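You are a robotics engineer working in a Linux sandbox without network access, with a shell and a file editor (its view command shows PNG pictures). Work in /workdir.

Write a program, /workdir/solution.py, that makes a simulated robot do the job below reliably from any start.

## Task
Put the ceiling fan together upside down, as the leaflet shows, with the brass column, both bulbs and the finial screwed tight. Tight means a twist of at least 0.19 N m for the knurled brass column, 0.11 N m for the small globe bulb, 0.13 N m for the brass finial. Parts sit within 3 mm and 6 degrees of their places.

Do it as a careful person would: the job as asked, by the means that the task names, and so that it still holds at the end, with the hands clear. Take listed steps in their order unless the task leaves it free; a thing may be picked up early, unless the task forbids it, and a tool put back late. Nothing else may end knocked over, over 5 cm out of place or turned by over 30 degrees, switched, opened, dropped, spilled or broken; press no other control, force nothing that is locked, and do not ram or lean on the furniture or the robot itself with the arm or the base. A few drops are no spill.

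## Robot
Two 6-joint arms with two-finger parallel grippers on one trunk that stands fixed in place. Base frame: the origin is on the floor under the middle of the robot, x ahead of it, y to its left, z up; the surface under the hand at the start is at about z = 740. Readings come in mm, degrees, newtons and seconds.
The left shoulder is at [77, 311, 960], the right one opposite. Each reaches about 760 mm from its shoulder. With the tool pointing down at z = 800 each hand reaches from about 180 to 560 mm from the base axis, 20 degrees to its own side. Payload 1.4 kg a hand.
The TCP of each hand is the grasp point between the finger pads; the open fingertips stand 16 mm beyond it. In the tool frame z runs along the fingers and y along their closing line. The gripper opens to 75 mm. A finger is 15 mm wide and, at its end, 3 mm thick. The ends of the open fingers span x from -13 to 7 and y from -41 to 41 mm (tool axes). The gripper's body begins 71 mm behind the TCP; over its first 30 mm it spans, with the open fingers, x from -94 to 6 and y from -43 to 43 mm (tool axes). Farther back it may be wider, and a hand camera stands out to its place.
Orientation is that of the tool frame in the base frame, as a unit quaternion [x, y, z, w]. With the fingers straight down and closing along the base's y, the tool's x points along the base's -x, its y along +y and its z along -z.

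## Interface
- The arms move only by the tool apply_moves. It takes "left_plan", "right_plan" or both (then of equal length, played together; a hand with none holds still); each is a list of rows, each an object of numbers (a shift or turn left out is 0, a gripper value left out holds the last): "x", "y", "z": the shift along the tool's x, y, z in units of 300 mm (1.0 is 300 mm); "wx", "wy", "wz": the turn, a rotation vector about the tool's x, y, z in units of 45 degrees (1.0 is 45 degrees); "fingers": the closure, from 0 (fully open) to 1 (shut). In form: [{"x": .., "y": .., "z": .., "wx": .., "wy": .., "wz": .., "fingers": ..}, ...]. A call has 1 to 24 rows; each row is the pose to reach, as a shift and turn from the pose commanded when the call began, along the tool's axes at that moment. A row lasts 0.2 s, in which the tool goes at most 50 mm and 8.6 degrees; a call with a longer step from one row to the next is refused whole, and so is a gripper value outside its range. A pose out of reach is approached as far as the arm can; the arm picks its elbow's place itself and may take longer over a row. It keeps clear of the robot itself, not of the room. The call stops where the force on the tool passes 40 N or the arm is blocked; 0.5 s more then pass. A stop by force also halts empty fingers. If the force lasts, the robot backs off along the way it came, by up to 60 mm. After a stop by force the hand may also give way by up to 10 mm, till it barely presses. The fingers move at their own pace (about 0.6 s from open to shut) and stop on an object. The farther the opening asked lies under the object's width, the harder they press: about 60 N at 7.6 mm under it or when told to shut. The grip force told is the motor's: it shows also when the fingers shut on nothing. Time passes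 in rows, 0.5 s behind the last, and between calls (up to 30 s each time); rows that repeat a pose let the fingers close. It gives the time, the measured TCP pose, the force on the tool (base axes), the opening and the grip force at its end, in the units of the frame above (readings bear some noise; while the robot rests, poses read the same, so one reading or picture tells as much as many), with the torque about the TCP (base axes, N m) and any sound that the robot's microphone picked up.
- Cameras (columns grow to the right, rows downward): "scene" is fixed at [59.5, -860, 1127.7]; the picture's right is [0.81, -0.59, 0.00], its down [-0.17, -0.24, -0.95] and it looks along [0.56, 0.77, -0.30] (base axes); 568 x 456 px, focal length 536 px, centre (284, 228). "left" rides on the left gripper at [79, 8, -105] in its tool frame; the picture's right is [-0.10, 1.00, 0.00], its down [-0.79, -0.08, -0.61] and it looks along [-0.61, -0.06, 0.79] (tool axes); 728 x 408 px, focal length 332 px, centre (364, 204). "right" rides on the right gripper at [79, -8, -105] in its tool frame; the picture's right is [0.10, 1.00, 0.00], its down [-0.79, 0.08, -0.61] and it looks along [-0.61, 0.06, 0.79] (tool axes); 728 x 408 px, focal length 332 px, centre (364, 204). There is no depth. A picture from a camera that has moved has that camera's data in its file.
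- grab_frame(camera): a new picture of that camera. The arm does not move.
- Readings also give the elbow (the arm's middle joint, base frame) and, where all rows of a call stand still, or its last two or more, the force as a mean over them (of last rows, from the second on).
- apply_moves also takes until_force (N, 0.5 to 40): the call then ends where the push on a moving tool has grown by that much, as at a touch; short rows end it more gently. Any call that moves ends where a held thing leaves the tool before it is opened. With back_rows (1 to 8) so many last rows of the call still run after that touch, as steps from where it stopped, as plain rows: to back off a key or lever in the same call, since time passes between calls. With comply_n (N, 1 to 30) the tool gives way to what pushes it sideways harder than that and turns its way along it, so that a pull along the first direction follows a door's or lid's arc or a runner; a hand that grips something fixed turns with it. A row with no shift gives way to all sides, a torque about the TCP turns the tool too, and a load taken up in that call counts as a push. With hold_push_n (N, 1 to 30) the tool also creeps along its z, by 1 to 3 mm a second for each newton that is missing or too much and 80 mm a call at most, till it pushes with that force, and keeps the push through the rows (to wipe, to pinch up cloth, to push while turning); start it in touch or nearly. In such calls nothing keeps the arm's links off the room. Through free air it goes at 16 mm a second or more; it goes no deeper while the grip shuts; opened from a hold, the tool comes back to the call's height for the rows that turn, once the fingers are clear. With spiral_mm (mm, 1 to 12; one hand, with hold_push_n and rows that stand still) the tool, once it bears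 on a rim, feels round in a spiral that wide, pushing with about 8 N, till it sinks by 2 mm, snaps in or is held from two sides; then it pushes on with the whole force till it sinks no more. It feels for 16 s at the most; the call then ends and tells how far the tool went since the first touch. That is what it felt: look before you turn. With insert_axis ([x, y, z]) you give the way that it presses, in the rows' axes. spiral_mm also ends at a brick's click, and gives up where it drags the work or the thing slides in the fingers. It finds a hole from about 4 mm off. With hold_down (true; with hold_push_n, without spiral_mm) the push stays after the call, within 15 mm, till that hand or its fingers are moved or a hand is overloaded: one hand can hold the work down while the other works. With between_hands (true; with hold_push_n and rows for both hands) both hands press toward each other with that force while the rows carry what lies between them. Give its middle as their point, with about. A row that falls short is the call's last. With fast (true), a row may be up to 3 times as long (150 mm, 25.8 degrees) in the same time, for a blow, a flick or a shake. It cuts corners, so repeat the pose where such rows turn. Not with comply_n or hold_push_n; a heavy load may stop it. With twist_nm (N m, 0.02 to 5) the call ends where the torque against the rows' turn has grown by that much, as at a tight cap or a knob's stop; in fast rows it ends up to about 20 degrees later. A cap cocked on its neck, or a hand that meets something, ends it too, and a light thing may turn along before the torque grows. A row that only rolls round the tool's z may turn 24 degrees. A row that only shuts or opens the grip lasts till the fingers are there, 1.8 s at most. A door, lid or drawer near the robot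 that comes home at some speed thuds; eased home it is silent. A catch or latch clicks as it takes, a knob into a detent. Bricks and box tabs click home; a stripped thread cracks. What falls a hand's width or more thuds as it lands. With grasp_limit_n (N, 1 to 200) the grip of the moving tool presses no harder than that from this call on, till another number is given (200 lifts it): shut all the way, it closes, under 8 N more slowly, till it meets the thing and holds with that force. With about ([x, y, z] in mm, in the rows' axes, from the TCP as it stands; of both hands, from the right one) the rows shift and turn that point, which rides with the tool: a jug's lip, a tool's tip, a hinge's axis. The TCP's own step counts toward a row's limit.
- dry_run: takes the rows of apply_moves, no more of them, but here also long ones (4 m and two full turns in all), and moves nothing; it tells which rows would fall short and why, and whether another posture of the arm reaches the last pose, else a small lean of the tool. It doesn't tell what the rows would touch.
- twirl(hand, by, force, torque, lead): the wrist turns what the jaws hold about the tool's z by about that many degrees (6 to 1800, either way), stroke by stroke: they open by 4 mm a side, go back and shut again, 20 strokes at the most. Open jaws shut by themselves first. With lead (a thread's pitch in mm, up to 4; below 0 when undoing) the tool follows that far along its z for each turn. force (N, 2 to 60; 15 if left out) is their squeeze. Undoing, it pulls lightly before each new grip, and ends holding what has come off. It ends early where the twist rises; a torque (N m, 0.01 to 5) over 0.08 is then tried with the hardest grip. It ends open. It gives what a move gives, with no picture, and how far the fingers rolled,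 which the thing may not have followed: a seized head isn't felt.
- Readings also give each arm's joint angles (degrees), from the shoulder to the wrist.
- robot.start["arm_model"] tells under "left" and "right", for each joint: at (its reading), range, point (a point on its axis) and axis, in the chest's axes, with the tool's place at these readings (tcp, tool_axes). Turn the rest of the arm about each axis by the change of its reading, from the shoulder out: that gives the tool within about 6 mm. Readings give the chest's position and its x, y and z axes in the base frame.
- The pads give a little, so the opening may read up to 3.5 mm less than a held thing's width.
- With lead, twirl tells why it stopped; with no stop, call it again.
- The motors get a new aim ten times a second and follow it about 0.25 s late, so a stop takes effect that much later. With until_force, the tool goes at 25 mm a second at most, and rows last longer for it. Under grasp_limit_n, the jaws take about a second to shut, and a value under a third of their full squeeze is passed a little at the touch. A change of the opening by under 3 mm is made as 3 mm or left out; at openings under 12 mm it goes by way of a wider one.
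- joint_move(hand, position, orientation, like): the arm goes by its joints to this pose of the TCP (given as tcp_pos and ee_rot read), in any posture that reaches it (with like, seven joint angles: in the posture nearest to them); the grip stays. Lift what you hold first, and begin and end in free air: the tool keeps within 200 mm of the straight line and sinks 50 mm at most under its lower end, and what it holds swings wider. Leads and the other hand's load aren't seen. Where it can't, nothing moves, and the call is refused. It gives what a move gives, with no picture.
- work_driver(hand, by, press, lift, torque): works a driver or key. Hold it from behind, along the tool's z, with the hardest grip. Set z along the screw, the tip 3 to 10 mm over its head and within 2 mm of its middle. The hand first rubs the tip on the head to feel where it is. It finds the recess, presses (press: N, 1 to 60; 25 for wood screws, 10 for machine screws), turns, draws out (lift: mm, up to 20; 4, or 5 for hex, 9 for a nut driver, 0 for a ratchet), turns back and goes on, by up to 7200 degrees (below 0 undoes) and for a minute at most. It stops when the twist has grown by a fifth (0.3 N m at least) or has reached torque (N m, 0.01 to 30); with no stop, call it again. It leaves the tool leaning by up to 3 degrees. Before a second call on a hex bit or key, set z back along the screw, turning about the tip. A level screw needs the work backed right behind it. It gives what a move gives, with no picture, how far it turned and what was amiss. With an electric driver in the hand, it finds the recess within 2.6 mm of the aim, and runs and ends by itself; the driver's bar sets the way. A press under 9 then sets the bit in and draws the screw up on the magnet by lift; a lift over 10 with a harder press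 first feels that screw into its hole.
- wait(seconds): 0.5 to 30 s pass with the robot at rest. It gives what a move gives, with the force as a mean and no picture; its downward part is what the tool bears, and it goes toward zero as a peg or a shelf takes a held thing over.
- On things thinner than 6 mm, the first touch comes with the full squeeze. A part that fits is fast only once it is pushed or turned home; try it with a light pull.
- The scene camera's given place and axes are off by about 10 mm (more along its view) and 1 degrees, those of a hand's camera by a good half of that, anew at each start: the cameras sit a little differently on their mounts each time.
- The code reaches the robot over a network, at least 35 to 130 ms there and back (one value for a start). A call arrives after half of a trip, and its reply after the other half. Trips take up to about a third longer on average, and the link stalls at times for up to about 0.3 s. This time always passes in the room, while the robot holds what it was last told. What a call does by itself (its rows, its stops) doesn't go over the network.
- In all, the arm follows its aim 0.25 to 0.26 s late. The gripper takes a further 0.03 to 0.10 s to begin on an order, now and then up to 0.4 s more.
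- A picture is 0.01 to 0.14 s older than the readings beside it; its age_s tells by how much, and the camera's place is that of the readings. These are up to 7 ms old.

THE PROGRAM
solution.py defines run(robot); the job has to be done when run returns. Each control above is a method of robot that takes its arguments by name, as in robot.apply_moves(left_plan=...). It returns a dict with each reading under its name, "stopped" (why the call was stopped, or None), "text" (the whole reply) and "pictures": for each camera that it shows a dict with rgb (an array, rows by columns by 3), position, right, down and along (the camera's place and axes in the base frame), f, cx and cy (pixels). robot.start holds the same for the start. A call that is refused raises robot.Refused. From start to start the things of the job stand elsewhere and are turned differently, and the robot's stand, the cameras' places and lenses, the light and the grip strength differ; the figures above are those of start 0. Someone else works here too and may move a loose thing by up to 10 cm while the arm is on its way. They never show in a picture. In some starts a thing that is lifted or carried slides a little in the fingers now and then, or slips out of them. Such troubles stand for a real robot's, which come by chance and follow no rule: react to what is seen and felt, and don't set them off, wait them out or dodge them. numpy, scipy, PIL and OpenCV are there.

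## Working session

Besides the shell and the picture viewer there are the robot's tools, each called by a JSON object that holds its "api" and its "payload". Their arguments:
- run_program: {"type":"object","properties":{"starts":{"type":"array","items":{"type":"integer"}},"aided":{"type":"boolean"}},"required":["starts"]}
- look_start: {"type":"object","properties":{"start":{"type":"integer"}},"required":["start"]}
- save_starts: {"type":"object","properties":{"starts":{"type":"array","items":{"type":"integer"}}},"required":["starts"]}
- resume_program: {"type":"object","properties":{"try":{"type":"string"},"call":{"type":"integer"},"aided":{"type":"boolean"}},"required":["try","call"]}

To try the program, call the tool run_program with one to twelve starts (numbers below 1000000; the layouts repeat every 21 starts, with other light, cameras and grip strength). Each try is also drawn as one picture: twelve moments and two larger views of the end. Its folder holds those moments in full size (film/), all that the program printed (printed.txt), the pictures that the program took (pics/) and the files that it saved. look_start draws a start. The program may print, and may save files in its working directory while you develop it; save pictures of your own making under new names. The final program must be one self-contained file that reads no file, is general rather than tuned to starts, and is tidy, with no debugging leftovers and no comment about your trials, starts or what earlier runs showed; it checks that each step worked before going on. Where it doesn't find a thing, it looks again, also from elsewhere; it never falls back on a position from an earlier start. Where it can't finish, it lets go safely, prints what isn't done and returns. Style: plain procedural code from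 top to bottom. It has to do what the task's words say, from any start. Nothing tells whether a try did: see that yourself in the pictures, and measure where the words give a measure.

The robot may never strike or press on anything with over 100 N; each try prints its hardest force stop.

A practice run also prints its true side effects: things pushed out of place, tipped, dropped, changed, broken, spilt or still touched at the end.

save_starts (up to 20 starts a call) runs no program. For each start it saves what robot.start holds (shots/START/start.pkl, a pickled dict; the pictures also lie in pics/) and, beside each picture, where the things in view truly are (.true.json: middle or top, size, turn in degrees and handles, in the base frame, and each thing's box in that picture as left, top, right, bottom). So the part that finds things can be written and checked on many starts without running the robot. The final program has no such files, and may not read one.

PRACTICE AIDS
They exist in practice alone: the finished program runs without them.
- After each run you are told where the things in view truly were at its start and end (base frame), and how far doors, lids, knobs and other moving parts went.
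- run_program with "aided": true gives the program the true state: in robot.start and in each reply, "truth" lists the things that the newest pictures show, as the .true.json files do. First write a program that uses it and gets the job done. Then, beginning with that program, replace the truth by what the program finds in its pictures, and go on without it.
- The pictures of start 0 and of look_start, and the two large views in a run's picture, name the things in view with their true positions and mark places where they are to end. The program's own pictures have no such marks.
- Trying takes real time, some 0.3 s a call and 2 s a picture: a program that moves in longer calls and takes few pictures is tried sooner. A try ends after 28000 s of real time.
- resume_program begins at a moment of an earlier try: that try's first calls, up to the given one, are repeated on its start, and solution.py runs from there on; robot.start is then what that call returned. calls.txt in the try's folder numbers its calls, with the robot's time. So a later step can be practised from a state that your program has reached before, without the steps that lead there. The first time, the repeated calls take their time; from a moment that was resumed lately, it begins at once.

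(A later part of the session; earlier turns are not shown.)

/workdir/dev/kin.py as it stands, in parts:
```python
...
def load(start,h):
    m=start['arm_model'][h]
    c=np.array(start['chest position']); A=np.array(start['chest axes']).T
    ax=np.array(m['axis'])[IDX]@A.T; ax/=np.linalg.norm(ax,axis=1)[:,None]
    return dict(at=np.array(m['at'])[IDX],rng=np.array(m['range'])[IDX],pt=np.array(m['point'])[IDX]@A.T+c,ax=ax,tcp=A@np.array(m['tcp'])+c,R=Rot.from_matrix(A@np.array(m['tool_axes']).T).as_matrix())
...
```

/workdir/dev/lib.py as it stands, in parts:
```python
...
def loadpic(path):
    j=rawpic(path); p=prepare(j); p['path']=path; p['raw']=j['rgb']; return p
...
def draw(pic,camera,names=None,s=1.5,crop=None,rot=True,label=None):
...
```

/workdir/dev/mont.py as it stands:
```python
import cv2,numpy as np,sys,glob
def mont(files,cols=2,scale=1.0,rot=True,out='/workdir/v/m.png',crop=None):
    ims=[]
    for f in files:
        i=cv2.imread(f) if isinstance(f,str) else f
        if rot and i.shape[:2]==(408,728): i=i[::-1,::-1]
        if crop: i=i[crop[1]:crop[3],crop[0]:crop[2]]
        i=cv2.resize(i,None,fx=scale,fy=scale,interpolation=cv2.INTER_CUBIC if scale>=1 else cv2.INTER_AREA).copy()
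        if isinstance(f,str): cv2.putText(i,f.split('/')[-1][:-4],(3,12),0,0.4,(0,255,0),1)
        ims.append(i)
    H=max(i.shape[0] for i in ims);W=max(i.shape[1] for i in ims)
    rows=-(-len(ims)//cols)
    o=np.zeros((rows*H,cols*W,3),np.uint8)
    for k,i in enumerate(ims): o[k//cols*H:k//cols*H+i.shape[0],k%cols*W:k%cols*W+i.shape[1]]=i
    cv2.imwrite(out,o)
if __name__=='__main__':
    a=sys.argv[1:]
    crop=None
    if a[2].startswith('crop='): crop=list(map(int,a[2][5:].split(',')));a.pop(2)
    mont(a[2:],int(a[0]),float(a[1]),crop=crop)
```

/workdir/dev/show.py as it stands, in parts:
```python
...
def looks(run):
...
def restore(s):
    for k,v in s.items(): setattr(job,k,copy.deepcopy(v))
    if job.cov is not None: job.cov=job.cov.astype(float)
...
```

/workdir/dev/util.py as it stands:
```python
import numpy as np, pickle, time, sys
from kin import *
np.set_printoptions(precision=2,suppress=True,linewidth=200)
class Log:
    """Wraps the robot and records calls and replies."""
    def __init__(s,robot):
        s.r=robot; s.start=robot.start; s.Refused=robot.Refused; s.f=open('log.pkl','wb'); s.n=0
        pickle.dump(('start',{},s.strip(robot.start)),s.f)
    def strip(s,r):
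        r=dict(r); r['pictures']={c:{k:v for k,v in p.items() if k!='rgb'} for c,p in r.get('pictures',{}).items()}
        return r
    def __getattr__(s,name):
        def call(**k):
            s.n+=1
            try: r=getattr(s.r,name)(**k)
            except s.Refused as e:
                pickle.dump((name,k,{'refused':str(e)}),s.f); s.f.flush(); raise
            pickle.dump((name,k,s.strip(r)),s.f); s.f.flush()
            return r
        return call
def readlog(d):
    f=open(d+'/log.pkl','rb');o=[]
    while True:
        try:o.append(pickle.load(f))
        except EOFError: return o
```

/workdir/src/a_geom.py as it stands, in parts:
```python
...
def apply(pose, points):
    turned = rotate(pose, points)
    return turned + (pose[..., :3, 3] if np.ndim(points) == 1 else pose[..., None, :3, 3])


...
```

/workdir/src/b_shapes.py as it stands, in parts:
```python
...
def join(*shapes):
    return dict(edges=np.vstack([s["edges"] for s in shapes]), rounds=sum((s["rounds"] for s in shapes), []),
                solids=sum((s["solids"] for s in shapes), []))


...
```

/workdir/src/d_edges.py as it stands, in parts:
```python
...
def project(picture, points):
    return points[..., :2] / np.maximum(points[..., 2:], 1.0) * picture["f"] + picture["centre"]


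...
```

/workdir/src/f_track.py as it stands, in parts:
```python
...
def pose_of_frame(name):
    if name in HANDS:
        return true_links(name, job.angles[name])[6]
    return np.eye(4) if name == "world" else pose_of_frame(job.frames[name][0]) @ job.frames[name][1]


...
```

```bash
cd /workdir; grep -v 'look#' runs/012_start15/trace.txt | cut -c1-190
```

```text
  25.6 at cover [-0.5 -0.2 -0.4 -0.1  0.1 -0. ]
  27.8 gripped F [-0.3 -0.1  0. ] M [0.07 0.   0.02] o 52.8 g 32
  30.1 lifted F [ 0.5  0.2 -1.6] M [0.01 0.02 0.04] o 52.8 g 32
  30.1 in hand [-0.2 -0.5 -0.1  0.   0.  -0. ]
  42.6 settled [ 0.04 -0.11 -0.27 -0.36 -0.04  0.06] [ 2.57 -1.12  3.92] [ 2.9 -1.3 10.9 -0.8 -1.3 -0. ]
  45.0 settled [-0.09  0.01  0.18 -0.03 -0.29 -0.11] [-0.64  0.43 -1.27] [-0.3  0.2  5.7 -0.3 -0.6 -0. ]
  45.0 fine [-0.1 -0.2  6.1 -0.4 -0.6 -0. ] [ 0.46 -0.03]
  47.5 fine [-0.  -0.4  6.5 -0.4 -0.7 -0. ] [0.34 0.18]
  49.8 sunk [-0.7  0.  -7.1  0.4  0.5 -0. ] F [ 0.6 -0.9 -1. ] M [ 0.   -0.01  0.02] o 52.8 g 32
  49.8    seen [-0.7 -0.3 -6.9  0.4  0.5 -0. ]
  52.6 down 44.5 [-0.8  0.5 42.1  0.2  0.3 -0. ] F [-0.2  0.9 -1.5] M [-0.01 -0.03  0.03] o 52.8 g 33
  54.8 down 22.1 [-0.9  0.2 20.7  0.2  0.3 -0. ] F [ 0.5 -0.8 -1.6] M [ 0.02 -0.01 -0.02] o 52.8 g 32
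  57.0 down 0.6999999999999993 [-1.   0.1  0.1  0.2  0.3 -0. ] F [-0.2 -0.5 -0.3] M [ 0.05  0.   -0.01] o 52.8 g 33
  57.0 seen [-0.6 -0.   0.3  0.2  0.2 -0. ]
  58.5 released [-0.6 -0.2  0.4 -0.  -0.   0. ]
  61.1 truth [('ceiling fan motor', [515.0, 0.0, 835.0], -90.0, 0), ('hub cover', [514.0, 0.0, 867.0], -105.0, 0)]
  61.1 CHECKPOINT cover call 45
  71.3 at pan [-1.3 -0.5 -0.9 -0.1  0.1 -0.1]
  72.6 gripped F [-0.2 -0.4  0. ] M [ 0.03 -0.09 -0.02] o 31.5 g 54
  74.8 lifted F [ 2.1  0.5 -2.3] M [0.   0.02 0.06] o 31.5 g 54
  74.8 in hand [ 0.  -1.5  0.  -0.  -0.1 -0.2]
  88.4 settled [-0.03 -0.34  0.18 -0.14  0.03 -0.06] [-0.27 -0.38  2.15] [ 0.1 -0.7  9.2 -0.8 -0.8 -0. ]
  88.4 fine [ 0.  -0.5  9.2 -0.8 -0.8  0. ] [0.36 0.2 ]
  91.0 fine [-0.4  1.4  8.1 -0.4 -0.6  0.2] [ 0.77 -1.71]
  93.3 fine [ 0.8 -0.4  9.4 -1.  -0.8  0. ] [-0.44  0.08]
  95.5 fine [ 0.6 -0.7  9.4 -1.  -0.8 -0. ] [-0.24  0.38]
  97.7 fine [ 0.5 -0.9  9.6 -1.  -0.8 -0. ] [-0.15  0.58]
  99.9 fine [ 1.3 -1.3 10.5 -1.  -1.2  0.1] [-0.9   0.89]
 104.5 sunk [ -1.5   1.6 -11.1   0.9   1.    0.2] F [-0.5  0.6 -1.9] M [-0.02 -0.01  0.  ] o 31.5 g 54
 104.5    seen [ -1.5   1.6 -11.4   0.9   1.    0.2]
 107.6 down 6.199999999999999 [-0.2  0.1  2.8  0.3  0.4  0.1] F [-0.1 -0.6 -1.8] M [-0.03  0.    0.02] o 31.5 g 54
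 109.4 down -2 [ 0.7 -0.3  0.2 -0.1  0.   0.1] F [-0.5  0.1  1. ] M [ 0.    0.02 -0.01] o 31.5 g 54
 109.4 seen [ 0.7 -0.2  0.4 -0.  -0.   0.1]
 111.0 released [ 0.7 -0.1  0.5  0.1 -0.1  0.1]
 113.7 truth [('ceiling fan motor', [515.0, 0.0, 835.0], -90.0, 0), ('lamp pan', [515.0, 0.0, 897.0], -90.0, 0)]
 113.7 CHECKPOINT pan call 83
 122.8 at column [-0.6 -0.   0.3  0.  -0.  -0. ]
 124.2 gripped F [-0.  -0.2  0.1] M [-0.02 -0.02  0.03] o 22.8 g 54
 126.6 lifted F [ 0.2  0.1 -1.2] M [-0.01 -0.02 -0.05] o 22.8 g 54
 126.6 in hand [-1.5  2.2  1.2  1.1  1.  -0. ]
 138.9 settled [ 0.03 -0.14  0.69 -0.45 -0.09 -0.13] [-0.73  1.19 -2.22] [-0.3  0.9  4.9 -0.5 -0.6 -0. ]
 141.3 settled [ 0.02  0.2  -0.14  0.3  -0.13  0.14] [-0.22  1.09 -1.46] [ 0.2  0.8  5.6 -0.1 -0.4 -0. ]
 141.3 fine [ 0.5  1.4  5.8 -0.1 -0.6 -0. ] [-0.27 -1.6 ]
 144.0 fine [ 0.  -1.3  6.2 -0.6 -0.5  0. ] [0.26 1.07]
 146.2 fine [ 0.7 -0.   6.2 -0.4 -0.6 -0. ] [-0.45 -0.21]
 148.4 fine [ 0.7  0.7  6.3 -0.4 -0.5 -0. ] [-0.41 -0.93]
 150.7 fine [ 0.5  0.3  6.3 -0.4 -0.5 -0. ] [-0.21 -0.53]
 152.9 fine [-0.2 -1.8  6.3 -0.7 -0.3  0. ] [0.5  1.53]
 155.1 CHECKPOINT hover call 110
 157.3 sunk [ 0.5  0.4 -1.4  0.1  0.1 -0. ] F [-2.3  2.1 -0.6] M [-0.18 -0.07  0.03] o 22.8 g 54
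 159.1 sunk [ 0.4  0.4 -1.5  0.2  0.1 -0. ] F [-2.7  2.  -0.9] M [-0.14 -0.15 -0.02] o 22.8 g 54
 159.1    seen [ 0.1  0.1 -1.3  0.1  0.2 -0. ]
 159.1 truth [('knurled brass column', [515.0, 0.0, 969.0], -50.0, 0)]
 159.1 CHECKPOINT on call 115
 164.2  stroke 0 yaw -70.0 of -70.0 [-0.6 -0.  10.3  0.4  0.2 -0. ] F [1.4 0.9 0.6] M [-0.14 -0.07  0.  ] o 22.8 g 54 []
 164.2    seen [-0.   0.8 10.2  0.7  0.2 -0. ]
 165.7 released [-0.   2.5 10.4  1.6  0.5 -0. ]
 165.7 truth [('ceiling fan motor', [515.0, 0.0, 835.0], -90.0, 0), ('knurled brass column', [515.0, 0.0, 969.0], -116.0, 0)]
 165.7 CHECKPOINT stroke0 call 122
 170.4 back [-0.2  0.   1.8 -0.1  0.   0.1]
 172.2 regripped [ 0.2 -0.5  1.9 -0.4 -0.   0. ] F [ 0.2 -0.5  0.1] M [0.01 0.01 0.  ] o 23.4 g 16
 177.0  stroke 1 yaw -70.1 of -70.0 [ 2.1  1.9  8.9  1.5 -1.3 -0. ] F [-1.   0.6  0. ] M [ 0.03 -0.14 -0.01] o 23.4 g 16 []
 177.0    seen [-0.2  1.7  9.8  1.7  0.5  0. ]
 178.6 released [-0.6  1.2  9.9  1.7  0.6  0. ]
 178.6 truth [('ceiling fan motor', [515.0, 0.0, 835.0], -90.0, 0), ('knurled brass column', [515.0, 0.0, 969.0], 170.0, 0)]
 178.6 CHECKPOINT stroke1 call 131
 183.2 back [ 0.   0.4  0.6 -0.1 -0.   0.2]
 185.1 regripped [ 0.2  0.6  0.8 -0.2 -0.1  0.2] F [ 0.6 -0.7  0.1] M [0.06 0.04 0.04] o 23.4 g 16
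 189.9  stroke 2 yaw -70.0 of -70.0 [ 1.2  1.9  8.4  1.2 -1.5  0. ] F [ 0.3 -0.6  1. ] M [ 0.02 -0.11 -0.02] o 23.4 g 16 []
 189.9    seen [-0.3  1.6  9.4  1.3  0.4 -0. ]
 191.5 released [-0.4 -0.4  8.9 -0.2  0.3  0. ]
 191.5 truth [('ceiling fan motor', [515.0, 0.0, 835.0], -90.0, 0), ('knurled brass column', [515.0, 0.0, 968.0], 95.0, 0)]
 191.5 CHECKPOINT stroke2 call 140
 196.2 back [ 0.4 -0.2 -0.7 -0.1  0.   0.2]
 198.0 regripped [ 0.6  0.5 -0.8  0.  -0.   0.3] F [ 0.3 -0.1 -0. ] M [-0.04  0.02  0.01] o 23.4 g 16
 202.8  stroke 3 yaw -70.0 of -70.0 [-0.   1.1  7.6  0.4  0.3 -0. ] F [1.  0.2 0. ] M [-0.03 -0.02  0.01] o 23.4 g 16 []
 202.8    seen [-0.3  1.3  9.1  0.8  0.3 -0. ]
 204.4 released [-0.2  0.2  8.5 -0.3  0.2 -0. ]
 204.4 truth [('ceiling fan motor', [515.0, 0.0, 835.0], -90.0, 0), ('knurled brass column', [515.0, 0.0, 968.0], 20.0, 0)]
 204.4 CHECKPOINT stroke3 call 149
 209.1 back [ 1.3 -0.5  1.2 -0.2 -0.1  0.2]
 210.9 regripped [ 1.5  0.7  1.3 -0.1 -0.1  0.3] F [ 0.6 -0.2  0.3] M [ 0.    0.01 -0.01] o 23.4 g 16
 216.2  stroke 4 yaw -69.9 of -70.0 [-0.2  1.8  7.2  0.4  0.6 -0. ] F [ 1.7 -1.1  0.6] M [ 0.   -0.02  0.03] o 23.4 g 16 []
 216.2    seen [-0.5  1.7  8.9  1.   0.5 -0. ]
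 217.9 released [-0.5  2.   8.9  1.4  0.5  0. ]
 217.9 truth [('ceiling fan motor', [515.0, 0.0, 835.0], -90.0, 0), ('knurled brass column', [515.0, 0.0, 968.0], -55.0, 0)]
 217.9 CHECKPOINT stroke4 call 158
 222.6 back [ 0.6  1.5  0.9 -0.2 -0.2  0.3]
 224.4 regripped [ 0.7 -0.3  1.3 -0.6 -0.3  0.1] F [-0.2  0.4 -0.3] M [ 0.01 -0.01 -0.01] o 23.4 g 16
 229.8  stroke 5 yaw -70.2 of -70.0 [ 1.4  1.2  7.8  0.9 -1.2  0. ] F [ 0.6 -0.6  1.1] M [-0.03 -0.13  0.06] o 23.4 g 16 []
 229.8    seen [-0.4  1.5  8.5  1.1  0.4 -0. ]
 231.4 released [-0.5  0.6  7.8  0.2  0.4  0. ]
 231.4 truth [('ceiling fan motor', [515.0, 0.0, 835.0], -90.0, 0), ('knurled brass column', [515.0, 0.0, 967.0], -131.0, 0)]
 231.4 CHECKPOINT stroke5 call 167
 236.1 back [ 0.  -0.5 -0.8 -0.1 -0.1  0.1]
 238.0 regripped [ 0.  -0.2 -0.7 -0.1 -0.1  0.2] F [-0.1 -0.  -0.2] M [-0.04  0.   -0.02] o 23.4 g 16
 243.3  stroke 6 yaw -70.1 of -70.0 [-0.1  0.6  6.6  0.7  0.1  0. ] F [ 0.5 -0.2  1.1] M [-0.03 -0.09 -0.01] o 23.4 g 16 []
 243.3    seen [-0.5  1.5  8.2  1.2  0.4  0. ]
 244.9 released [-0.4  0.5  7.5  0.   0.2 -0. ]
 244.9 truth [('ceiling fan motor', [515.0, 0.0, 835.0], -90.0, 0), ('knurled brass column', [515.0, 0.0, 967.0], 154.0, 0)]
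 244.9 CHECKPOINT stroke6 call 176
 249.6 back [-0.4 -0.4  0.6 -0.2  0.   0.3]
 251.8 regripped [-0.8 -0.1  0.6  0.1  0.   0.2] F [ 0.1 -0.3  0.4] M [-0.06 -0.04 -0.02] o 23.4 g 17
 256.7  stroke 7 yaw -70.1 of -70.0 [ 0.   0.9  6.2  0.5  0.3 -0. ] F [-0.2 -0.2  1.1] M [-0.06 -0.06  0.01] o 23.4 g 16 []
 256.7    seen [-0.4  1.6  7.9  1.1  0.4 -0. ]
 258.2 released [-0.3  0.5  7.3 -0.5  0.2  0. ]
 258.2 truth [('ceiling fan motor', [515.0, 0.0, 835.0], -90.0, 0), ('knurled brass column', [515.0, 0.0, 967.0], 79.0, 0)]
 258.2 CHECKPOINT stroke7 call 185
 262.9 back [ 1.  -0.6  0.3 -0.3 -0.2  0.3]
 264.7 regripped [ 1.2 -0.2  0.4 -0.2 -0.2  0.3] F [ 0.4 -0.5  0.1] M [ 0.   -0.01  0.07] o 23.4 g 17
 269.5  stroke 8 yaw -70.2 of -70.0 [-0.1  1.   6.1  0.3  0.8  0. ] F [ 0.2 -0.4  0.7] M [-0.03 -0.07 -0.02] o 23.4 g 16 []
 269.5    seen [-0.5  1.6  7.6  0.9  0.4  0. ]
 271.1 released [-0.4  1.7  7.7  0.9  0.3  0. ]
 271.1 truth [('ceiling fan motor', [515.0, 0.0, 835.0], -90.0, 0), ('knurled brass column', [515.0, 0.0, 967.0], 5.0, 0)]
 271.1 CHECKPOINT stroke8 call 194
 275.8 back [ 1.   0.   1.7 -0.2 -0.2  0.1]
 277.6 regripped [ 1.1 -0.5  1.8 -0.4 -0.2  0. ] F [ 0.6 -0.6 -0.1] M [ 0.05 -0.04  0.03] o 23.4 g 16
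 282.9  stroke 9 yaw -70.1 of -70.0 [ 1.5  1.7  6.3  0.6 -0.9  0. ] F [-1.4  0.7 -0.3] M [-0.03 -0.08 -0.02] o 23.4 g 16 []
 282.9    seen [-0.4  1.6  7.4  0.8  0.3 -0. ]
 284.5 released [-0.5  1.6  7.4  1.   0.3 -0. ]
 284.5 truth [('ceiling fan motor', [515.0, 0.0, 835.0], -90.0, 0), ('knurled brass column', [515.0, 0.0, 966.0], -70.0, 0)]
 284.5 CHECKPOINT stroke9 call 203
 289.1 back [-0.3  0.2 -0.  -0.2  0.   0.2]
 291.1 regripped [-0.4 -0.3  0.1 -0.3  0.   0.2] F [-0.4  0.6 -0.4] M [ 0.03 -0.02  0.01] o 23.4 g 16
 296.0  stroke 10 yaw -70.1 of -70.0 [ 0.5  1.   5.8  0.7 -0.8 -0. ] F [0.3 0.1 0.7] M [-0.01 -0.02  0.02] o 23.4 g 16 []
 296.0    seen [-0.5  1.7  7.   1.1  0.3 -0. ]
 297.5 released [-0.6  1.6  7.1  1.3  0.3 -0. ]
 297.5 truth [('ceiling fan motor', [515.0, 0.0, 835.0], -90.0, 0), ('knurled brass column', [515.0, 0.0, 966.0], -146.0, 0)]
 297.5 CHECKPOINT stroke10 call 212
 302.2 back [ 0.5 -0.3 -0.5 -0.1  0.1  0.2]
 304.9 regripped [ 0.6  0.  -0.4 -0.1  0.   0.2] F [-0.2  0.4 -0.1] M [-0.02 -0.03  0.03] o 23.4 g 16
 309.7  stroke 11 yaw -70.1 of -70.0 [ 1.1  1.7  5.9  0.7 -1.  -0. ] F [ 0.9 -0.4  2. ] M [ 0.04 -0.07  0.  ] o 23.4 g 16 []
 309.7    seen [-0.5  1.9  6.7  1.   0.4  0. ]
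 311.3 released [-0.5  0.6  6.1 -0.1  0.3 -0. ]
 311.3 truth [('ceiling fan motor', [515.0, 0.0, 835.0], -90.0, 0), ('knurled brass column', [515.0, 0.0, 966.0], 139.0, 0)]
 311.3 CHECKPOINT stroke11 call 221
 316.0 back [ 0.8 -0.1  0.7 -0.3 -0.2  0.3]
 317.8 regripped [ 1.2  0.5  0.8 -0.2 -0.2  0.3] F [-0.4  0.3 -0.1] M [-0.01  0.    0.01] o 23.4 g 16
```

```bash
cd /workdir; for k in 17 8; do grep -v 'look#' runs/012_start$k/trace.txt | cut -c1-170 | sed -n '/CHECKPOINT pan/,$p' | grep -v 'CHECKP\|back\|regr' | tail -32; done; cd dev; python aims.py 012_start15 88 103 "(3,4)"; python aims.py 012_start15 138 156 "(3,4)"
```

```text
 149.5 sunk [ 7.6 -2.5 15.1 -1.6 -2.5 -0. ] F [-3.4  2.   2.6] M [0.02 0.12 0.  ] o 22.8 g 51
 151.3 sunk [ 7.7 -2.6 15.7 -1.6 -2.6 -0. ] F [-2.4  1.   2.1] M [ 0.06  0.06 -0.01] o 22.8 g 51
 151.3    seen [ 7.5 -2.6 15.5 -1.6 -2.6 -0. ]
 151.3 truth [('knurled brass column', [518.0, -2.0, 960.0], -55.0, 27)]
 156.2  stroke 0 yaw -70.9 of -70.0 [ -4.1 -11.7  27.   -3.8   1.6  -0. ] F [-1.9  0.9  1. ] M [-0.05  0.02 -0.01] o 22.8 g 51 []
 156.2    seen [ -4.1 -11.7  27.   -3.8   1.6  -0. ]
 157.6 released [-1.5 -8.7 25.7 -3.   1.1 -0. ]
 157.6 truth [('ceiling fan motor', [515.0, 0.0, 835.0], -90.0, 0), ('knurled brass column', [472.0, -53.0, 899.0], 32.0, 90)]
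 169.8  stroke 1 yaw -69.8 of -70.0 [-11.7   2.9  17.8   1.6   4.5   0. ] F [ 0.5  0.  -0.5] M [0.02 0.   0.01] o 0.0 g 33 []
 169.8    seen [-11.7   3.   17.7   1.6   4.5   0. ]
 171.4 released [-11.8   2.9  17.7   1.6   4.4   0. ]
 171.4 truth [('ceiling fan motor', [515.0, 0.0, 835.0], -90.0, 0), ('knurled brass column', [472.0, -53.0, 899.0], 32.0, 90)]
 183.4  stroke 2 yaw -69.7 of -70.0 [-3.8 15.4 11.1  6.   0.7 -0. ] F [-0.7 -0.9  0.9] M [ 0.05  0.04 -0.01] o 0.0 g 29 []
 183.4    seen [-4.  15.3 10.9  6.   0.7 -0. ]
 185.1 released [-4.2 14.9 10.9  6.   0.7 -0. ]
 185.1 truth [('ceiling fan motor', [515.0, 0.0, 835.0], -90.0, 0), ('knurled brass column', [472.0, -53.0, 899.0], 32.0, 90)]
 197.1  stroke 3 yaw -69.9 of -70.0 [10.5 11.4  2.2  3.4 -4.4 -0.1] F [-0.6 -0.1 -0.8] M [-0.02  0.01  0.  ] o 0.0 g 15 []
 197.1    seen [10.2 11.4  1.9  3.5 -4.4 -0.1]
 198.6 released [10.  11.2  2.   3.5 -4.4 -0.1]
 198.6 truth [('ceiling fan motor', [515.0, 0.0, 835.0], -90.0, 0), ('knurled brass column', [472.0, -53.0, 899.0], 32.0, 90)]
 210.8  stroke 4 yaw -70.0 of -70.0 [11.2 -4.4 -6.2 -2.3 -3.5 -0. ] F [ 1.   0.6 -0.1] M [ 0.02  0.   -0.04] o 0.0 g 29 []
 210.8    seen [11.2 -4.1 -6.5 -2.2 -3.5 -0. ]
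 212.4 released [11.1 -4.4 -6.4 -2.2 -3.6 -0.1]
 212.4 truth [('ceiling fan motor', [515.0, 0.0, 835.0], -90.0, 0), ('knurled brass column', [472.0, -53.0, 899.0], 32.0, 90)]
 224.5  stroke 5 yaw -70.2 of -70.0 [ -7.6  -9.6 -14.9  -3.1   2.8  -0. ] F [-0.8 -0.1 -1.3] M [0.03 0.   0.01] o 0.0 g 29 []
 224.5    seen [ -7.4  -9.3 -15.3  -3.    2.8   0. ]
 226.3 released [-26.  -14.9 -13.3  -3.8   6.4   0.1]
 226.3 truth [('ceiling fan motor', [515.0, 0.0, 835.0], -90.0, 0), ('knurled brass column', [472.0, -53.0, 899.0], 32.0, 90)]
 238.8  stroke 6 yaw -70.0 of -70.0 [-25.9  24.3 -21.7   6.2   6.6   0.1] F [0.6 0.5 0. ] M [0.01 0.02 0.04] o 0.0 g 29 []
 238.8    seen [-25.8  24.4 -21.7   6.3   6.6   0.1]
 240.5 released [-45.2  18.5 -24.1   5.9  10.1  -0.1]
 240.5 truth [('ceiling fan motor', [515.0, 0.0, 835.0], -90.0, 0), ('knurled brass column', [472.0, -53.0, 899.0], 32.0, 90)]
 136.4 in hand [-2.1  1.8  1.1  0.7  0.5 -0. ]
 148.5 settled [-0.01  0.12 -0.08  0.11 -0.13 -0.06] [-0.02  0.34 -0.78] [ 0.4 -0.   6.4 -0.4 -0.5  0. ]
 148.5 fine [-0.1 -1.1  6.6 -0.5 -0.4  0. ] [0.41 0.86]
 151.0 fine [ 0.6 -0.4  6.9 -0.4 -0.5  0. ] [-0.32  0.09]
 153.0 sunk [-0.3 -0.2 -1.7  0.2  0.2 -0. ] F [-1.2  0.4 -1.3] M [-0.16  0.07  0.04] o 22.8 g 54
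 154.8 sunk [-0.6 -0.7 -1.6  0.2  0.2 -0. ] F [-2.4  1.2 -0.1] M [-0.13  0.02 -0.01] o 22.8 g 53
 154.8    seen [-0.1  0.1 -1.5  0.3  0.2 -0. ]
 154.8 truth [('knurled brass column', [519.0, -14.0, 969.0], -49.0, 0)]
 159.6  stroke 0 yaw -70.1 of -70.0 [-0.6  0.6 10.2  0.3  0.1 -0. ] F [0.4 0.9 1.4] M [-0.16 -0.07  0.02] o 22.8 g 53 []
 159.6    seen [ 0.2  1.   9.8  0.7  0.2 -0. ]
 161.1 released [-0.4  1.7 10.   1.2  0.5 -0. ]
 161.1 truth [('ceiling fan motor', [519.0, -14.0, 835.0], -88.0, 0), ('knurled brass column', [519.0, -14.0, 969.0], -115.0, 0)]
 172.3  stroke 1 yaw -69.8 of -70.0 [ 1.6  1.5  8.9  1.  -1.5 -0. ] F [2.  0.1 2.7] M [-0.07 -0.13  0.  ] o 23.6 g 16 []
 172.3    seen [-0.1  1.6  9.4  0.6  0.4  0. ]
 174.0 released [-0.6  2.2  9.4  1.1  0.6  0. ]
 174.0 truth [('ceiling fan motor', [519.0, -14.0, 835.0], -88.0, 0), ('knurled brass column', [519.0, -14.0, 969.0], 171.0, 0)]
 184.3  stroke 2 yaw -72.3 of -70.0 [ 0.3  2.9  7.1  0.9 -1.2  0. ] F [ 0.6 -0.6  5.8] M [-0.1  -0.02  0.02] o 23.6 g 16 []
 184.3    seen [-0.4  0.9  8.5 -0.2  0.4  0. ]
 185.8 released [-1.   6.3  6.7 -0.7  0.5  0. ]
 185.8 truth [('ceiling fan motor', [519.0, -14.0, 835.0], -88.0, 0), ('knurled brass column', [519.0, -14.0, 968.0], 97.0, 0)]
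 197.6  stroke 3 yaw -71.2 of -70.0 [-14.5  12.7 -15.7   2.2   5.7   0.2] F [-3.3  1.9  7.1] M [-0.01  0.02 -0.05] o 0.0 g 41 []
 197.6    seen [-15.7  12.2 -14.9   2.3   5.9   0.2]
 199.5 released [-30.7   7.9 -13.7   2.2   8.1   0.3]
 199.5 truth [('ceiling fan motor', [519.0, -14.0, 835.0], -88.0, 0), ('knurled brass column', [519.0, -14.0, 968.0], 80.0, 0)]
 212.2  stroke 4 yaw -72.6 of -70.0 [-22.2  30.4 -16.6   8.    2.4   0.2] F [-3.5 -0.3  9.1] M [ 0.02 -0.05  0.03] o 0.0 g 12 []
 212.2    seen [-23.6  28.2 -14.3   7.6   2.3   0.1]
 213.9 released [-42.5  24.7 -12.5   7.2   6.3  -0.1]
 213.9 truth [('ceiling fan motor', [519.0, -14.0, 835.0], -89.0, 0), ('knurled brass column', [519.0, -14.0, 968.0], 80.0, 0)]
 226.5  stroke 5 yaw -70.3 of -70.0 [ 14.7  56.1 -16.5   9.5  -7.   -0.2] F [ 1.6 -0.5  5.5] M [ 0.01 -0.02  0.01] o 0.0 g 3 []
 226.5    seen [ 15.5  55.9 -15.4   9.4  -7.3  -0.1]
 228.2 released [ 18.7  54.1 -12.4   8.9  -9.1   0. ]
 228.2 truth [('ceiling fan motor', [519.0, -14.0, 835.0], -89.0, 0), ('knurled brass column', [519.0, -14.0, 968.0], 80.0, 0)]
88.4 l 9 J4 q 19.31 a0 -1.14 w -0.29 e -1.04 dq 1.01 | J5 q -31.01 a0 -0.85 w 0.22 e -0.64 dq 0.61
91.0 l 8 J4 q 20.31 a0 -1.04 w -0.77 e -1.58 dq 0.38 | J5 q -30.39 a0 -0.64 w 0.21 e -0.62 dq -0.12
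93.3 l 8 J4 q 20.70 a0 -1.58 w -0.61 e -1.23 dq -0.50 | J5 q -30.51 a0 -0.62 w 0.16 e -0.67 dq 0.31
95.5 l 8 J4 q 20.20 a0 -1.23 w -0.50 e -1.15 dq -0.00 | J5 q -30.20 a0 -0.67 w -0.62 e -0.62 dq -0.02
97.7 l 8 J4 q 20.19 a0 -1.15 w -0.41 e -1.12 dq -0.00 | J5 q -30.21 a0 -0.62 w -0.64 e -0.64 dq 0.00
99.9 l 8 J4 q 20.19 a0 -1.12 w -0.03 e -0.79 dq -0.28 | J5 q -30.21 a0 -0.64 w 0.35 e -0.46 dq -0.29
102.2 l 8 J4 q 19.91 a0 -0.79 w -0.49 e -1.41 dq 0.74 | J5 q -30.50 a0 -0.46 w -0.56 e -0.56 dq -0.01
138.9 l 9 J4 q 20.00 a0 -0.97 w 0.58 e -0.32 dq 0.60 | J5 q -26.51 a0 -0.33 w 0.54 e -0.18 dq 0.30
141.3 l 9 J4 q 20.60 a0 -0.32 w 0.21 e -0.88 dq 0.87 | J5 q -26.21 a0 -0.18 w 0.66 e -0.11 dq -0.18
144.0 l 8 J4 q 21.47 a0 -0.88 w 0.38 e -0.58 dq -0.26 | J5 q -26.40 a0 -0.11 w 0.47 e -0.34 dq 0.60
146.2 l 8 J4 q 21.21 a0 -0.58 w 0.37 e -0.64 dq 0.06 | J5 q -25.79 a0 -0.34 w 0.40 e -0.35 dq -0.21
148.4 l 8 J4 q 21.27 a0 -0.64 w 0.34 e -0.68 dq 0.12 | J5 q -26.01 a0 -0.35 w 0.55 e -0.15 dq 0.01
150.7 l 8 J4 q 21.38 a0 -0.68 w -0.65 e -0.65 dq -0.01 | J5 q -26.00 a0 -0.15 w 0.85 e 0.09 dq -0.01
152.9 l 8 J4 q 21.37 a0 -0.65 w -0.66 e -0.66 dq -0.00 | J5 q -26.01 a0 0.09 w 0.45 e -0.44 dq 0.52
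155.1 l 8 J4 q 21.37 a0 -0.66 w 0.46 e -0.55 dq -0.04 | J5 q -25.50 a0 -0.44 w 0.75 e 0.01 dq -0.72
```

```bash
cd /workdir; sed -n '/CHECKPOINT pan/,/stroke 0/p' runs/012_start17/trace.txt | cut -c1-170; grep -A3 'stroke 2' runs/012_start8/trace.txt | cut -c1-170;grep -B3 '185.8 rel' runs/012_start8/trace.txt | cut -c1-170
```

```text
 103.7 CHECKPOINT pan call 80
 108.4   look#39 left column 115/0.66[-3.5  1.4  1.4]; board 202/0.50[ 0.4 -0.6 -0.4]; motor 202/0.57[-0.   0.4 -0.2]
 110.7   look#40 left column 101/0.67[0.1 0.4 0.4]
 113.0 at column [-1.5 -0.3  1.5 -0.  -0.  -0.2]
 113.0   look#41 left column 87/0.68[-0.6  0.4  0.2]
 114.1 gripped F [-0.3 -0.1  0. ] M [-0.02  0.    0.02] o 22.8 g 51
 116.5 lifted F [ 0.3  0.2 -0.5] M [-0.01 -0.03  0.03] o 22.8 g 51
 116.5   look#42 left column 62/0.37[0. 0. 0.]
 116.5 in hand [-0.  0. -0.  0.  0.  0.]
 122.4   look#43 left column 64/0.42[-1.8 -2.8 -2. ]; motor 20/0.16[0. 0. 0.]; pan 258/0.58[0.9 1.2 1. ]
 122.4   look#44 right column 29/0.46[-0.1 -0.3 -0. ]; motor 15/0.43[-0.2 -0.  -0.1]; pan 233/0.65[0.3 0.2 0.1]
 125.6   look#45 left column 65/0.21[0. 0. 0.]; motor 20/0.27[0. 0. 0.]; pan 241/0.53[0.4 0.7 0.7]
 125.6   look#46 right column 29/0.06[0. 0. 0.]; motor 15/0.34[0. 0. 0.]; pan 233/0.65[0.1 0.  0. ]
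 128.5 settled [-0.41 -1.13 -0.58  1.85 -0.15  0.15] [-4.96 -0.34  9.98] [-4.7 -0.4 17.  -0.2 -0.6 -0. ]
 131.1 settled [-0.08 -1.01  0.13 -0.32 -0.3  -0.  ] [ 1.18 -0.65  9.47] [ 1.6 -0.7 16.7 -1.  -1.7 -0. ]
 133.5 settled [ 0.12 -0.9   0.11 -0.62  0.21 -0.14] [ 2.38 -1.38  9.02] [ 2.6 -1.5 16.1 -1.5 -1.6 -0. ]
 133.5   look#47 left column 66/0.24[0. 0. 0.]; motor 20/0.23[0. 0. 0.]; pan 223/0.50[ 1.1 -0.6 -0.2]
 133.5   look#48 right column 29/0.07[0. 0. 0.]; motor 15/0.38[0. 0. 0.]; pan 233/0.65[ 0.  0. -0.]
 133.5 fine [ 2.6 -2.5 16.7 -1.7 -1.7 -0. ] [-2.02  2.02]
 136.1 fine [ 2.3 -2.6 17.2 -1.8 -1.7 -0. ] [-1.72  2.07]
 138.3 fine [ 2.4 -2.3 17.2 -1.8 -1.7 -0. ] [-1.74  1.84]
 140.6 fine [ 2.4 -2.  17.2 -1.7 -1.7 -0. ] [-1.82  1.52]
 142.8 fine [ 2.4 -2.1 17.3 -1.7 -1.7 -0. ] [-1.73  1.62]
 144.9 fine [ 2.3 -1.9 17.3 -1.7 -1.7 -0. ] [-1.72  1.42]
 147.1 CHECKPOINT hover call 108
 149.5 sunk [ 7.6 -2.5 15.1 -1.6 -2.5 -0. ] F [-3.4  2.   2.6] M [0.02 0.12 0.  ] o 22.8 g 51
 151.3 sunk [ 7.7 -2.6 15.7 -1.6 -2.6 -0. ] F [-2.4  1.   2.1] M [ 0.06  0.06 -0.01] o 22.8 g 51
 151.3   look#49 left column 65/0.15[0. 0. 0.]; motor 20/0.22[0. 0. 0.]; pan 218/0.50[0.  0.1 0.1]
 151.3   look#50 right column 28/0.05[0. 0. 0.]; motor 15/0.46[-0.1 -0.  -0. ]; pan 232/0.65[ 0.1  0.  -0. ]
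 151.3    seen [ 7.5 -2.6 15.5 -1.6 -2.6 -0. ]
 151.3 truth [('knurled brass column', [518.0, -2.0, 960.0], -55.0, 27)]
 151.3 CHECKPOINT on call 113
 156.2  stroke 0 yaw -70.9 of -70.0 [ -4.1 -11.7  27.   -3.8   1.6  -0. ] F [-1.9  0.9  1. ] M [-0.05  0.02 -0.01] o 22.8 g 51 []
 184.3  stroke 2 yaw -72.3 of -70.0 [ 0.3  2.9  7.1  0.9 -1.2  0. ] F [ 0.6 -0.6  5.8] M [-0.1  -0.02  0.02] o 23.6 g 16 []
 184.3   look#62 left column 36/0.70[ 0.3 -0.3  0.9]; motor 4/0.63[ 0.7  0.1 -0.1]; pan 243/0.55[-0.4 -1.9 -0.8]
 184.3   look#63 right column 62/0.48[-0.1  0.1  0.1]; motor 0/0.00[0. 0. 0.]; pan 175/0.66[0. 0. 0.]
 184.3    seen [-0.4  0.9  8.5 -0.2  0.4  0. ]
 184.3    seen [-0.4  0.9  8.5 -0.2  0.4  0. ]
 185.8   look#64 left column 73/0.48[ 3.   8.  -0.6]; motor 4/0.36[0. 0. 0.]; pan 257/0.58[-0.8  0.6  0.7]
 185.8   look#65 right column 96/0.50[-0.5  0.4 -1.5]; motor 0/0.00[0. 0. 0.]; pan 172/0.66[0. 0. 0.]
 185.8 released [-1.   6.3  6.7 -0.7  0.5  0. ]
```

```bash
cd /workdir/dev; python - <<'E'
from show import *
ims=[]
for run,ns in (('012_start17',(39,40,41,42,-42,43,44)),('012_start8',(62,64,-64,65,63))):
    L=looks(run)
    for n in ns:
        e=L[abs(n)-1];restore(e[4]);pic=loadpic(e[5])
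        p=project(pic,apply(inv(pose_of_frame(e[1]+' camera'))@pose_of_frame('column'),45*Z));x,y=728-p[0],408-p[1];x=np.clip(x,100,628);y=np.clip(y,125,283)
        ims.append(draw(pic,e[1],['column'] if n>0 else [],s=1.8,crop=(x-100,y-125,x+100,y+125),label='%d %s'%(n,e[1])))
mont(ims,4,1,rot=False)
E
```

```text
(no output)
```

View /workdir/v/m.png

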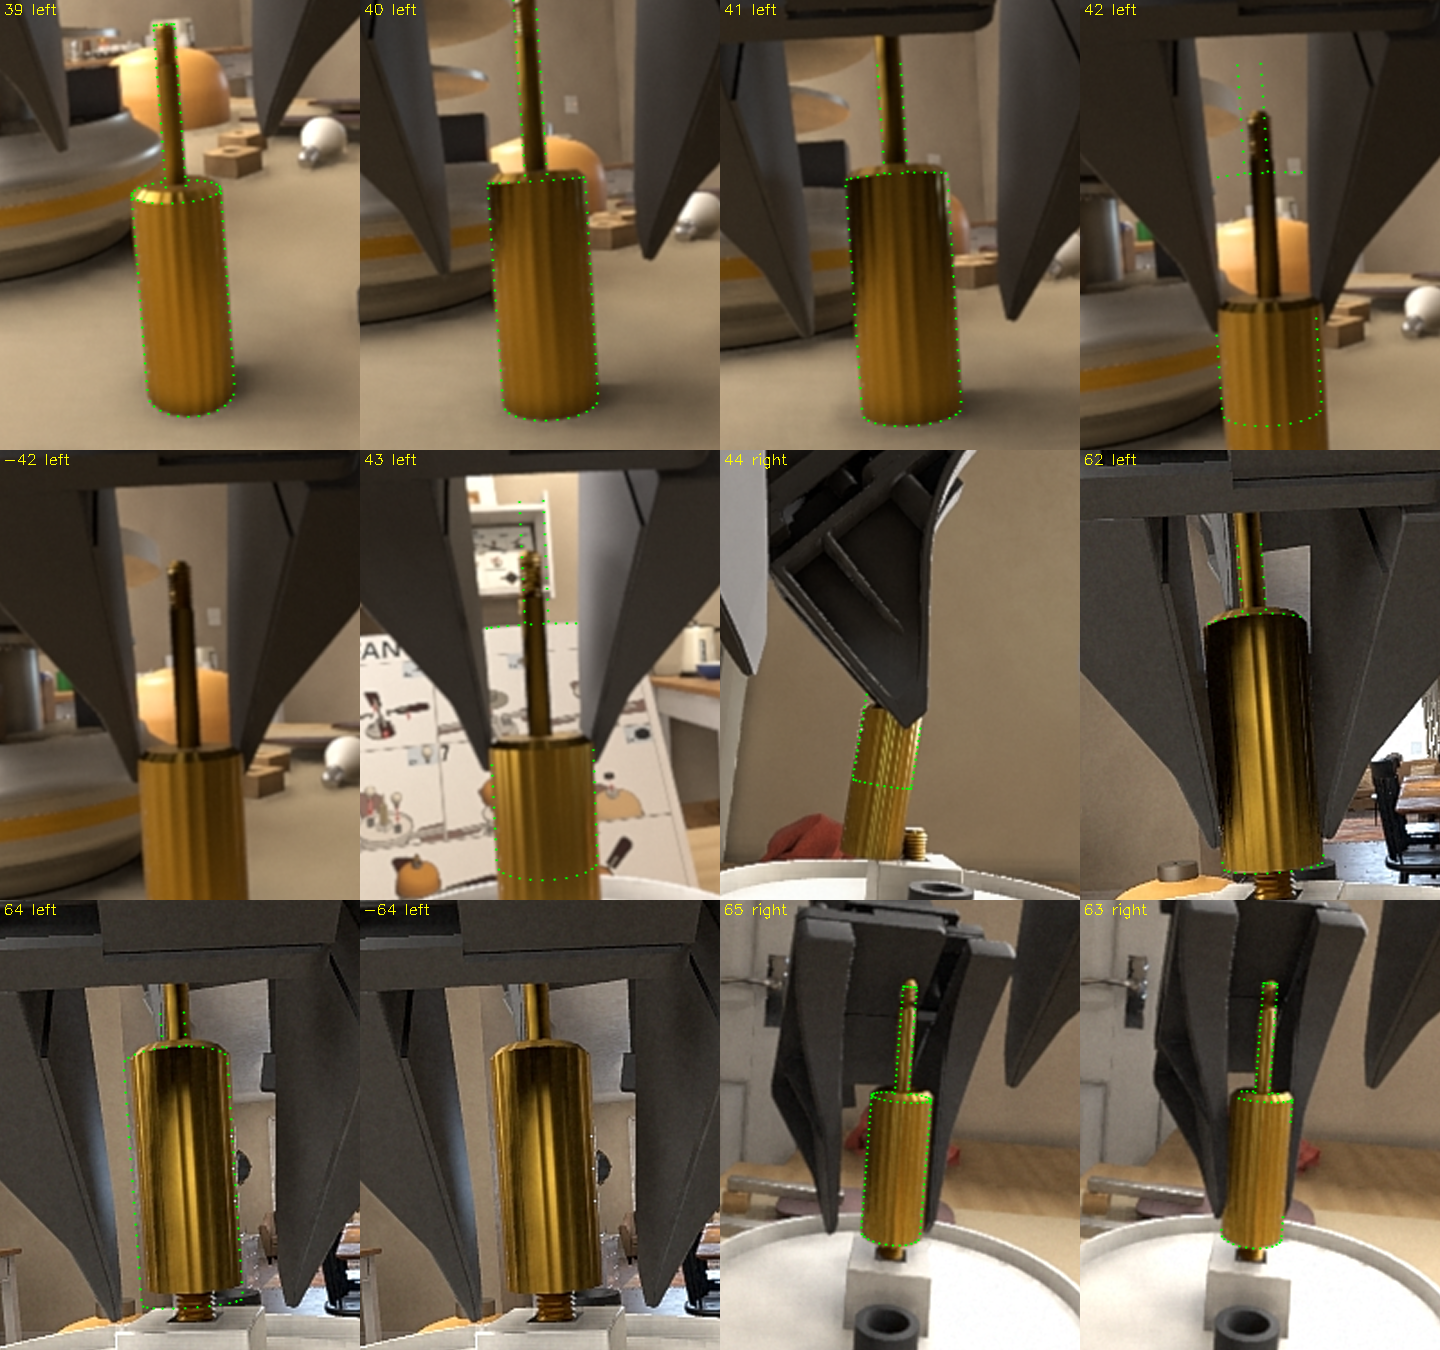

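```bash
cd /workdir/dev; cat > w3.py <<'E'
from lib import *
def moves(run):
    f=open('/workdir/runs/%s/moves.pkl'%run,'rb');M=[]
    while True:
        try:M.append(pickle.load(f))
        except Exception:return M
if __name__=='__main__':
  for run in sys.argv[1:]:
    print(run)
    for h,q0,A,m,k,q1,w,r in moves(run):
        if len(A) in(5,6) and (A[1]<A[-1]-.5).any() and not k:
            print(h[0],r,' | '.join('J%d want %5.2f err %5.2f more %5.2f %5.2f'%(j+1,A[-1,j]-q0[j],q1[j]-A[-1,j],*m[:,j]) if A[1,j]<A[-1,j]-.5 else ' '*39 for j in (1,3,4)))
E
python w3.py 012_start15 012_start12 012_start8
```

```text
012_start15
l ['cover']                                         | J4 want  8.73 err -0.02 more -0.29  0.00 |                                        
l ['cover'] J2 want  0.99 err -0.11 more -0.33  0.11 | J4 want  1.47 err -0.36 more  0.22  0.00 | J5 want  0.33 err -0.04 more  0.06  0.00
l ['cover'] J2 want  0.11 err  0.01 more -0.32  0.19 | J4 want  0.37 err -0.03 more  0.21  0.31 | J5 want  0.00 err -0.29 more  0.06  0.03
l ['cover']                                         | J4 want -0.11 err  0.09 more  0.21  0.34 |                                        
l []                                         | J4 want  8.62 err  0.02 more  0.13  0.16 |                                        
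l ['pan']                                         | J4 want  5.49 err  0.12 more -0.36  0.07 |                                        
l ['pan'] J2 want  0.83 err -0.34 more -0.21  0.04 | J4 want  1.15 err -0.14 more  0.07 -0.01 | J5 want  0.58 err  0.03 more -0.36  0.05
l ['pan']                                         | J4 want -0.07 err  0.45 more  0.07  0.11 | J5 want -0.13 err  0.01 more -0.36  0.02
l ['pan']                                         | J4 want -0.41 err -0.09 more  0.07 -0.28 | J5 want  0.26 err  0.05 more -0.36  0.01
l ['pan']                                         | J4 want  0.13 err -0.13 more  0.07 -0.20 |                                        
l ['pan']                                         | J4 want  0.11 err -0.11 more  0.07 -0.09 |                                        
l ['pan']                                         | J4 want  0.11 err -0.39 more  0.07  0.00 | J5 want -0.11 err -0.17 more -0.35 -0.04
l ['pan']                                         | J4 want  0.35 err  0.39 more  0.07  0.33 |                                        
l []                                         | J4 want  9.81 err -0.46 more  0.05 -0.00 |                                        
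l ['column']                                         | J4 want 11.93 err -0.02 more -0.30  0.05 |                                        
l ['column'] J2 want  0.56 err -0.14 more -0.39  0.08 | J4 want  1.05 err -0.45 more -0.25  0.01 | J5 want  0.39 err -0.09 more -0.16  0.02
l ['column'] J2 want  0.21 err  0.20 more -0.39  0.19 | J4 want  0.57 err  0.30 more -0.24  0.39 | J5 want -0.05 err -0.13 more -0.15  0.09
l ['column']                                         | J4 want -0.13 err -0.12 more -0.24  0.13 | J5 want  0.44 err  0.17 more -0.15  0.20
l ['column']                                         | J4 want  0.07 err -0.01 more -0.24  0.23 | J5 want -0.31 err  0.10 more -0.15  0.06
l ['column']                                         | J4 want  0.08 err  0.03 more -0.24  0.24 | J5 want  0.14 err -0.14 more -0.15 -0.02
l ['column']                                         |                                         | J5 want  0.31 err -0.32 more -0.15  0.09
l ['column']                                         |                                         | J5 want  0.17 err  0.34 more -0.15  0.36
l ['column']                                         | J4 want  0.07 err -0.11 more -0.24  0.21 | J5 want -0.47 err -0.25 more -0.15  0.07
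012_start12
l ['cover']                                         | J4 want  8.62 err -0.04 more  0.08  0.00 |                                        
l ['cover'] J2 want  1.11 err -0.32 more -0.32  0.01 | J4 want  1.28 err -0.37 more  0.13  0.01 | J5 want  0.11 err -0.10 more -0.19  0.00
l ['cover'] J2 want  0.32 err  0.00 more -0.31  0.29 | J4 want  0.38 err  0.40 more  0.13  0.32 | J5 want  0.04 err  0.04 more -0.19  0.08
l ['cover']                                         | J4 want -0.56 err -0.35 more  0.12 -0.02 | J5 want -0.33 err -0.06 more -0.19  0.05
l ['cover']                                         | J4 want  0.36 err -0.26 more  0.12  0.27 |                                        
l ['cover']                                         | J4 want  0.38 err -0.19 more  0.12  0.50 |                                        
l ['cover']                                         | J4 want  0.20 err  0.40 more  0.12  0.65 |                                        
l ['cover']                                         | J4 want -0.40 err  0.15 more  0.12  0.30 | J5 want -0.11 err  0.20 more -0.19  0.10
l ['cover']                                         | J4 want -0.10 err  0.08 more  0.12  0.17 | J5 want -0.11 err  0.11 more -0.19 -0.07
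l []                                         | J4 want  8.42 err  0.11 more  0.07  0.06 |                                        
l ['pan']                                         | J4 want  5.45 err  0.01 more -0.11 -0.03 |                                        
l ['pan']                                         |                                         |                                        
l ['pan'] J2 want  0.66 err -0.02 more -0.27  0.04 | J4 want  0.97 err  0.28 more -0.00 -0.01 | J5 want  0.90 err  0.08 more -0.28 -0.03
l ['pan']                                         | J4 want  0.17 err -0.45 more -0.00 -0.25 | J5 want -0.80 err -0.21 more -0.27 -0.09
l ['pan']                                         | J4 want  0.46 err -0.07 more -0.00  0.14 | J5 want  0.17 err -0.17 more -0.26  0.09
l ['pan']                                         | J4 want  0.08 err  0.55 more -0.00  0.20 | J5 want  0.17 err  0.13 more -0.26  0.23
l ['pan']                                         | J4 want -0.50 err  0.10 more -0.00 -0.27 | J5 want -0.19 err  0.10 more -0.26  0.12
l ['pan']                                         |                                         | J5 want  0.12 err -0.13 more -0.26  0.03
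l ['pan']                                         |                                         | J5 want  0.27 err -0.08 more -0.26  0.15
l []                                         | J4 want  9.68 err -0.13 more -0.00 -0.27 |                                        
l ['column']                                         | J4 want 11.63 err -0.12 more -0.43 -0.01 |                                        
l ['column'] J2 want  0.70 err  0.21 more -0.44  0.07 | J4 want  1.12 err  0.35 more -0.18  0.01 | J5 want  0.32 err  0.02 more -0.12  0.03
l ['column'] J2 want -0.24 err -0.10 more -0.43 -0.11 | J4 want -0.46 err -0.30 more -0.17 -0.29 | J5 want  0.10 err -0.02 more -0.12  0.01
l ['column']                                         |                                         | J5 want  0.34 err -0.03 more -0.12  0.03
l ['column']                                         |                                         | J5 want  0.27 err -0.08 more -0.12  0.05
l ['column']                                         | J4 want  0.08 err -0.58 more -0.17 -0.03 | J5 want  0.19 err  0.10 more -0.12  0.12
l ['column']                                         | J4 want  0.60 err  0.12 more -0.17  0.47 |                                        
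l ['column']                                         | J4 want -0.14 err  0.60 more -0.17  0.35 | J5 want  0.12 err  0.19 more -0.12  0.04
l ['column']                                         | J4 want -0.57 err -0.01 more -0.17 -0.16 | J5 want -0.22 err -0.18 more -0.12 -0.13
012_start8
l ['cover']                                         | J4 want  8.26 err -0.34 more -0.39  0.00 |                                        
l ['cover']                                         |                                         |                                        
l ['cover'] J2 want  0.62 err -0.48 more -0.26 -0.08 | J4 want  1.20 err -0.67 more  0.07  0.05 | J5 want  0.23 err -0.12 more -0.06  0.00
l ['cover'] J2 want  0.50 err  0.07 more -0.25  0.33 | J4 want  0.68 err  0.12 more  0.07  0.62 | J5 want -0.07 err  0.06 more -0.06  0.10
l ['cover']                                         | J4 want  0.32 err  0.19 more  0.06  0.50 | J5 want -0.14 err -0.17 more -0.06  0.05
l ['cover']                                         | J4 want -0.20 err -0.39 more  0.06  0.33 | J5 want  0.27 err  0.05 more -0.06  0.19
l ['cover']                                         | J4 want  0.40 err  0.52 more  0.06  0.66 |                                        
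l ['cover']                                         | J4 want -0.45 err -0.37 more  0.06  0.21 | J5 want -0.17 err -0.01 more -0.06  0.14
l ['cover']                                         | J4 want  0.41 err -0.01 more  0.06  0.52 | J5 want  0.19 err  0.11 more -0.06  0.16
l ['cover']                                         |                                         | J5 want  0.14 err -0.05 more -0.06  0.06
l []                                         | J4 want  7.91 err  0.09 more  0.04  0.32 |                                        
l ['pan']                                         | J4 want  5.40 err  0.24 more  0.07  0.11 |                                        
l ['pan']                                         |                                         |                                        
l ['pan'] J2 want  0.60 err  0.08 more -0.21  0.06 | J4 want  0.79 err -0.03 more -0.26 -0.03 | J5 want  0.80 err  0.10 more -0.37  0.02
l ['pan']                                         |                                         | J5 want -0.19 err -0.34 more -0.36 -0.06
l ['pan']                                         |                                         | J5 want  0.55 err -0.24 more -0.35  0.22
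l ['pan']                                         | J4 want  0.09 err  0.24 more -0.25 -0.00 | J5 want  0.47 err  0.11 more -0.35  0.42
l ['pan']                                         | J4 want -0.28 err -0.45 more -0.25 -0.21 | J5 want -0.29 err -0.10 more -0.34  0.32
l ['pan']                                         | J4 want  0.50 err -0.11 more -0.25  0.17 | J5 want  0.14 err  0.28 more -0.34  0.40
l ['pan']                                         | J4 want  0.12 err  0.38 more -0.24  0.26 | J5 want -0.17 err -0.25 more -0.34  0.16
l []                                         | J4 want  9.31 err -0.04 more -0.18 -0.05 |                                        
l ['column']                                         | J4 want 10.74 err  0.20 more -0.13 -0.00 |                                        
l ['column'] J2 want  0.86 err  0.12 more -0.27  0.13 | J4 want  1.34 err  0.11 more -0.34 -0.02 | J5 want  0.21 err -0.13 more -0.29  0.05
l ['column']                                         |                                         | J5 want -0.29 err  0.09 more -0.29  0.16
```

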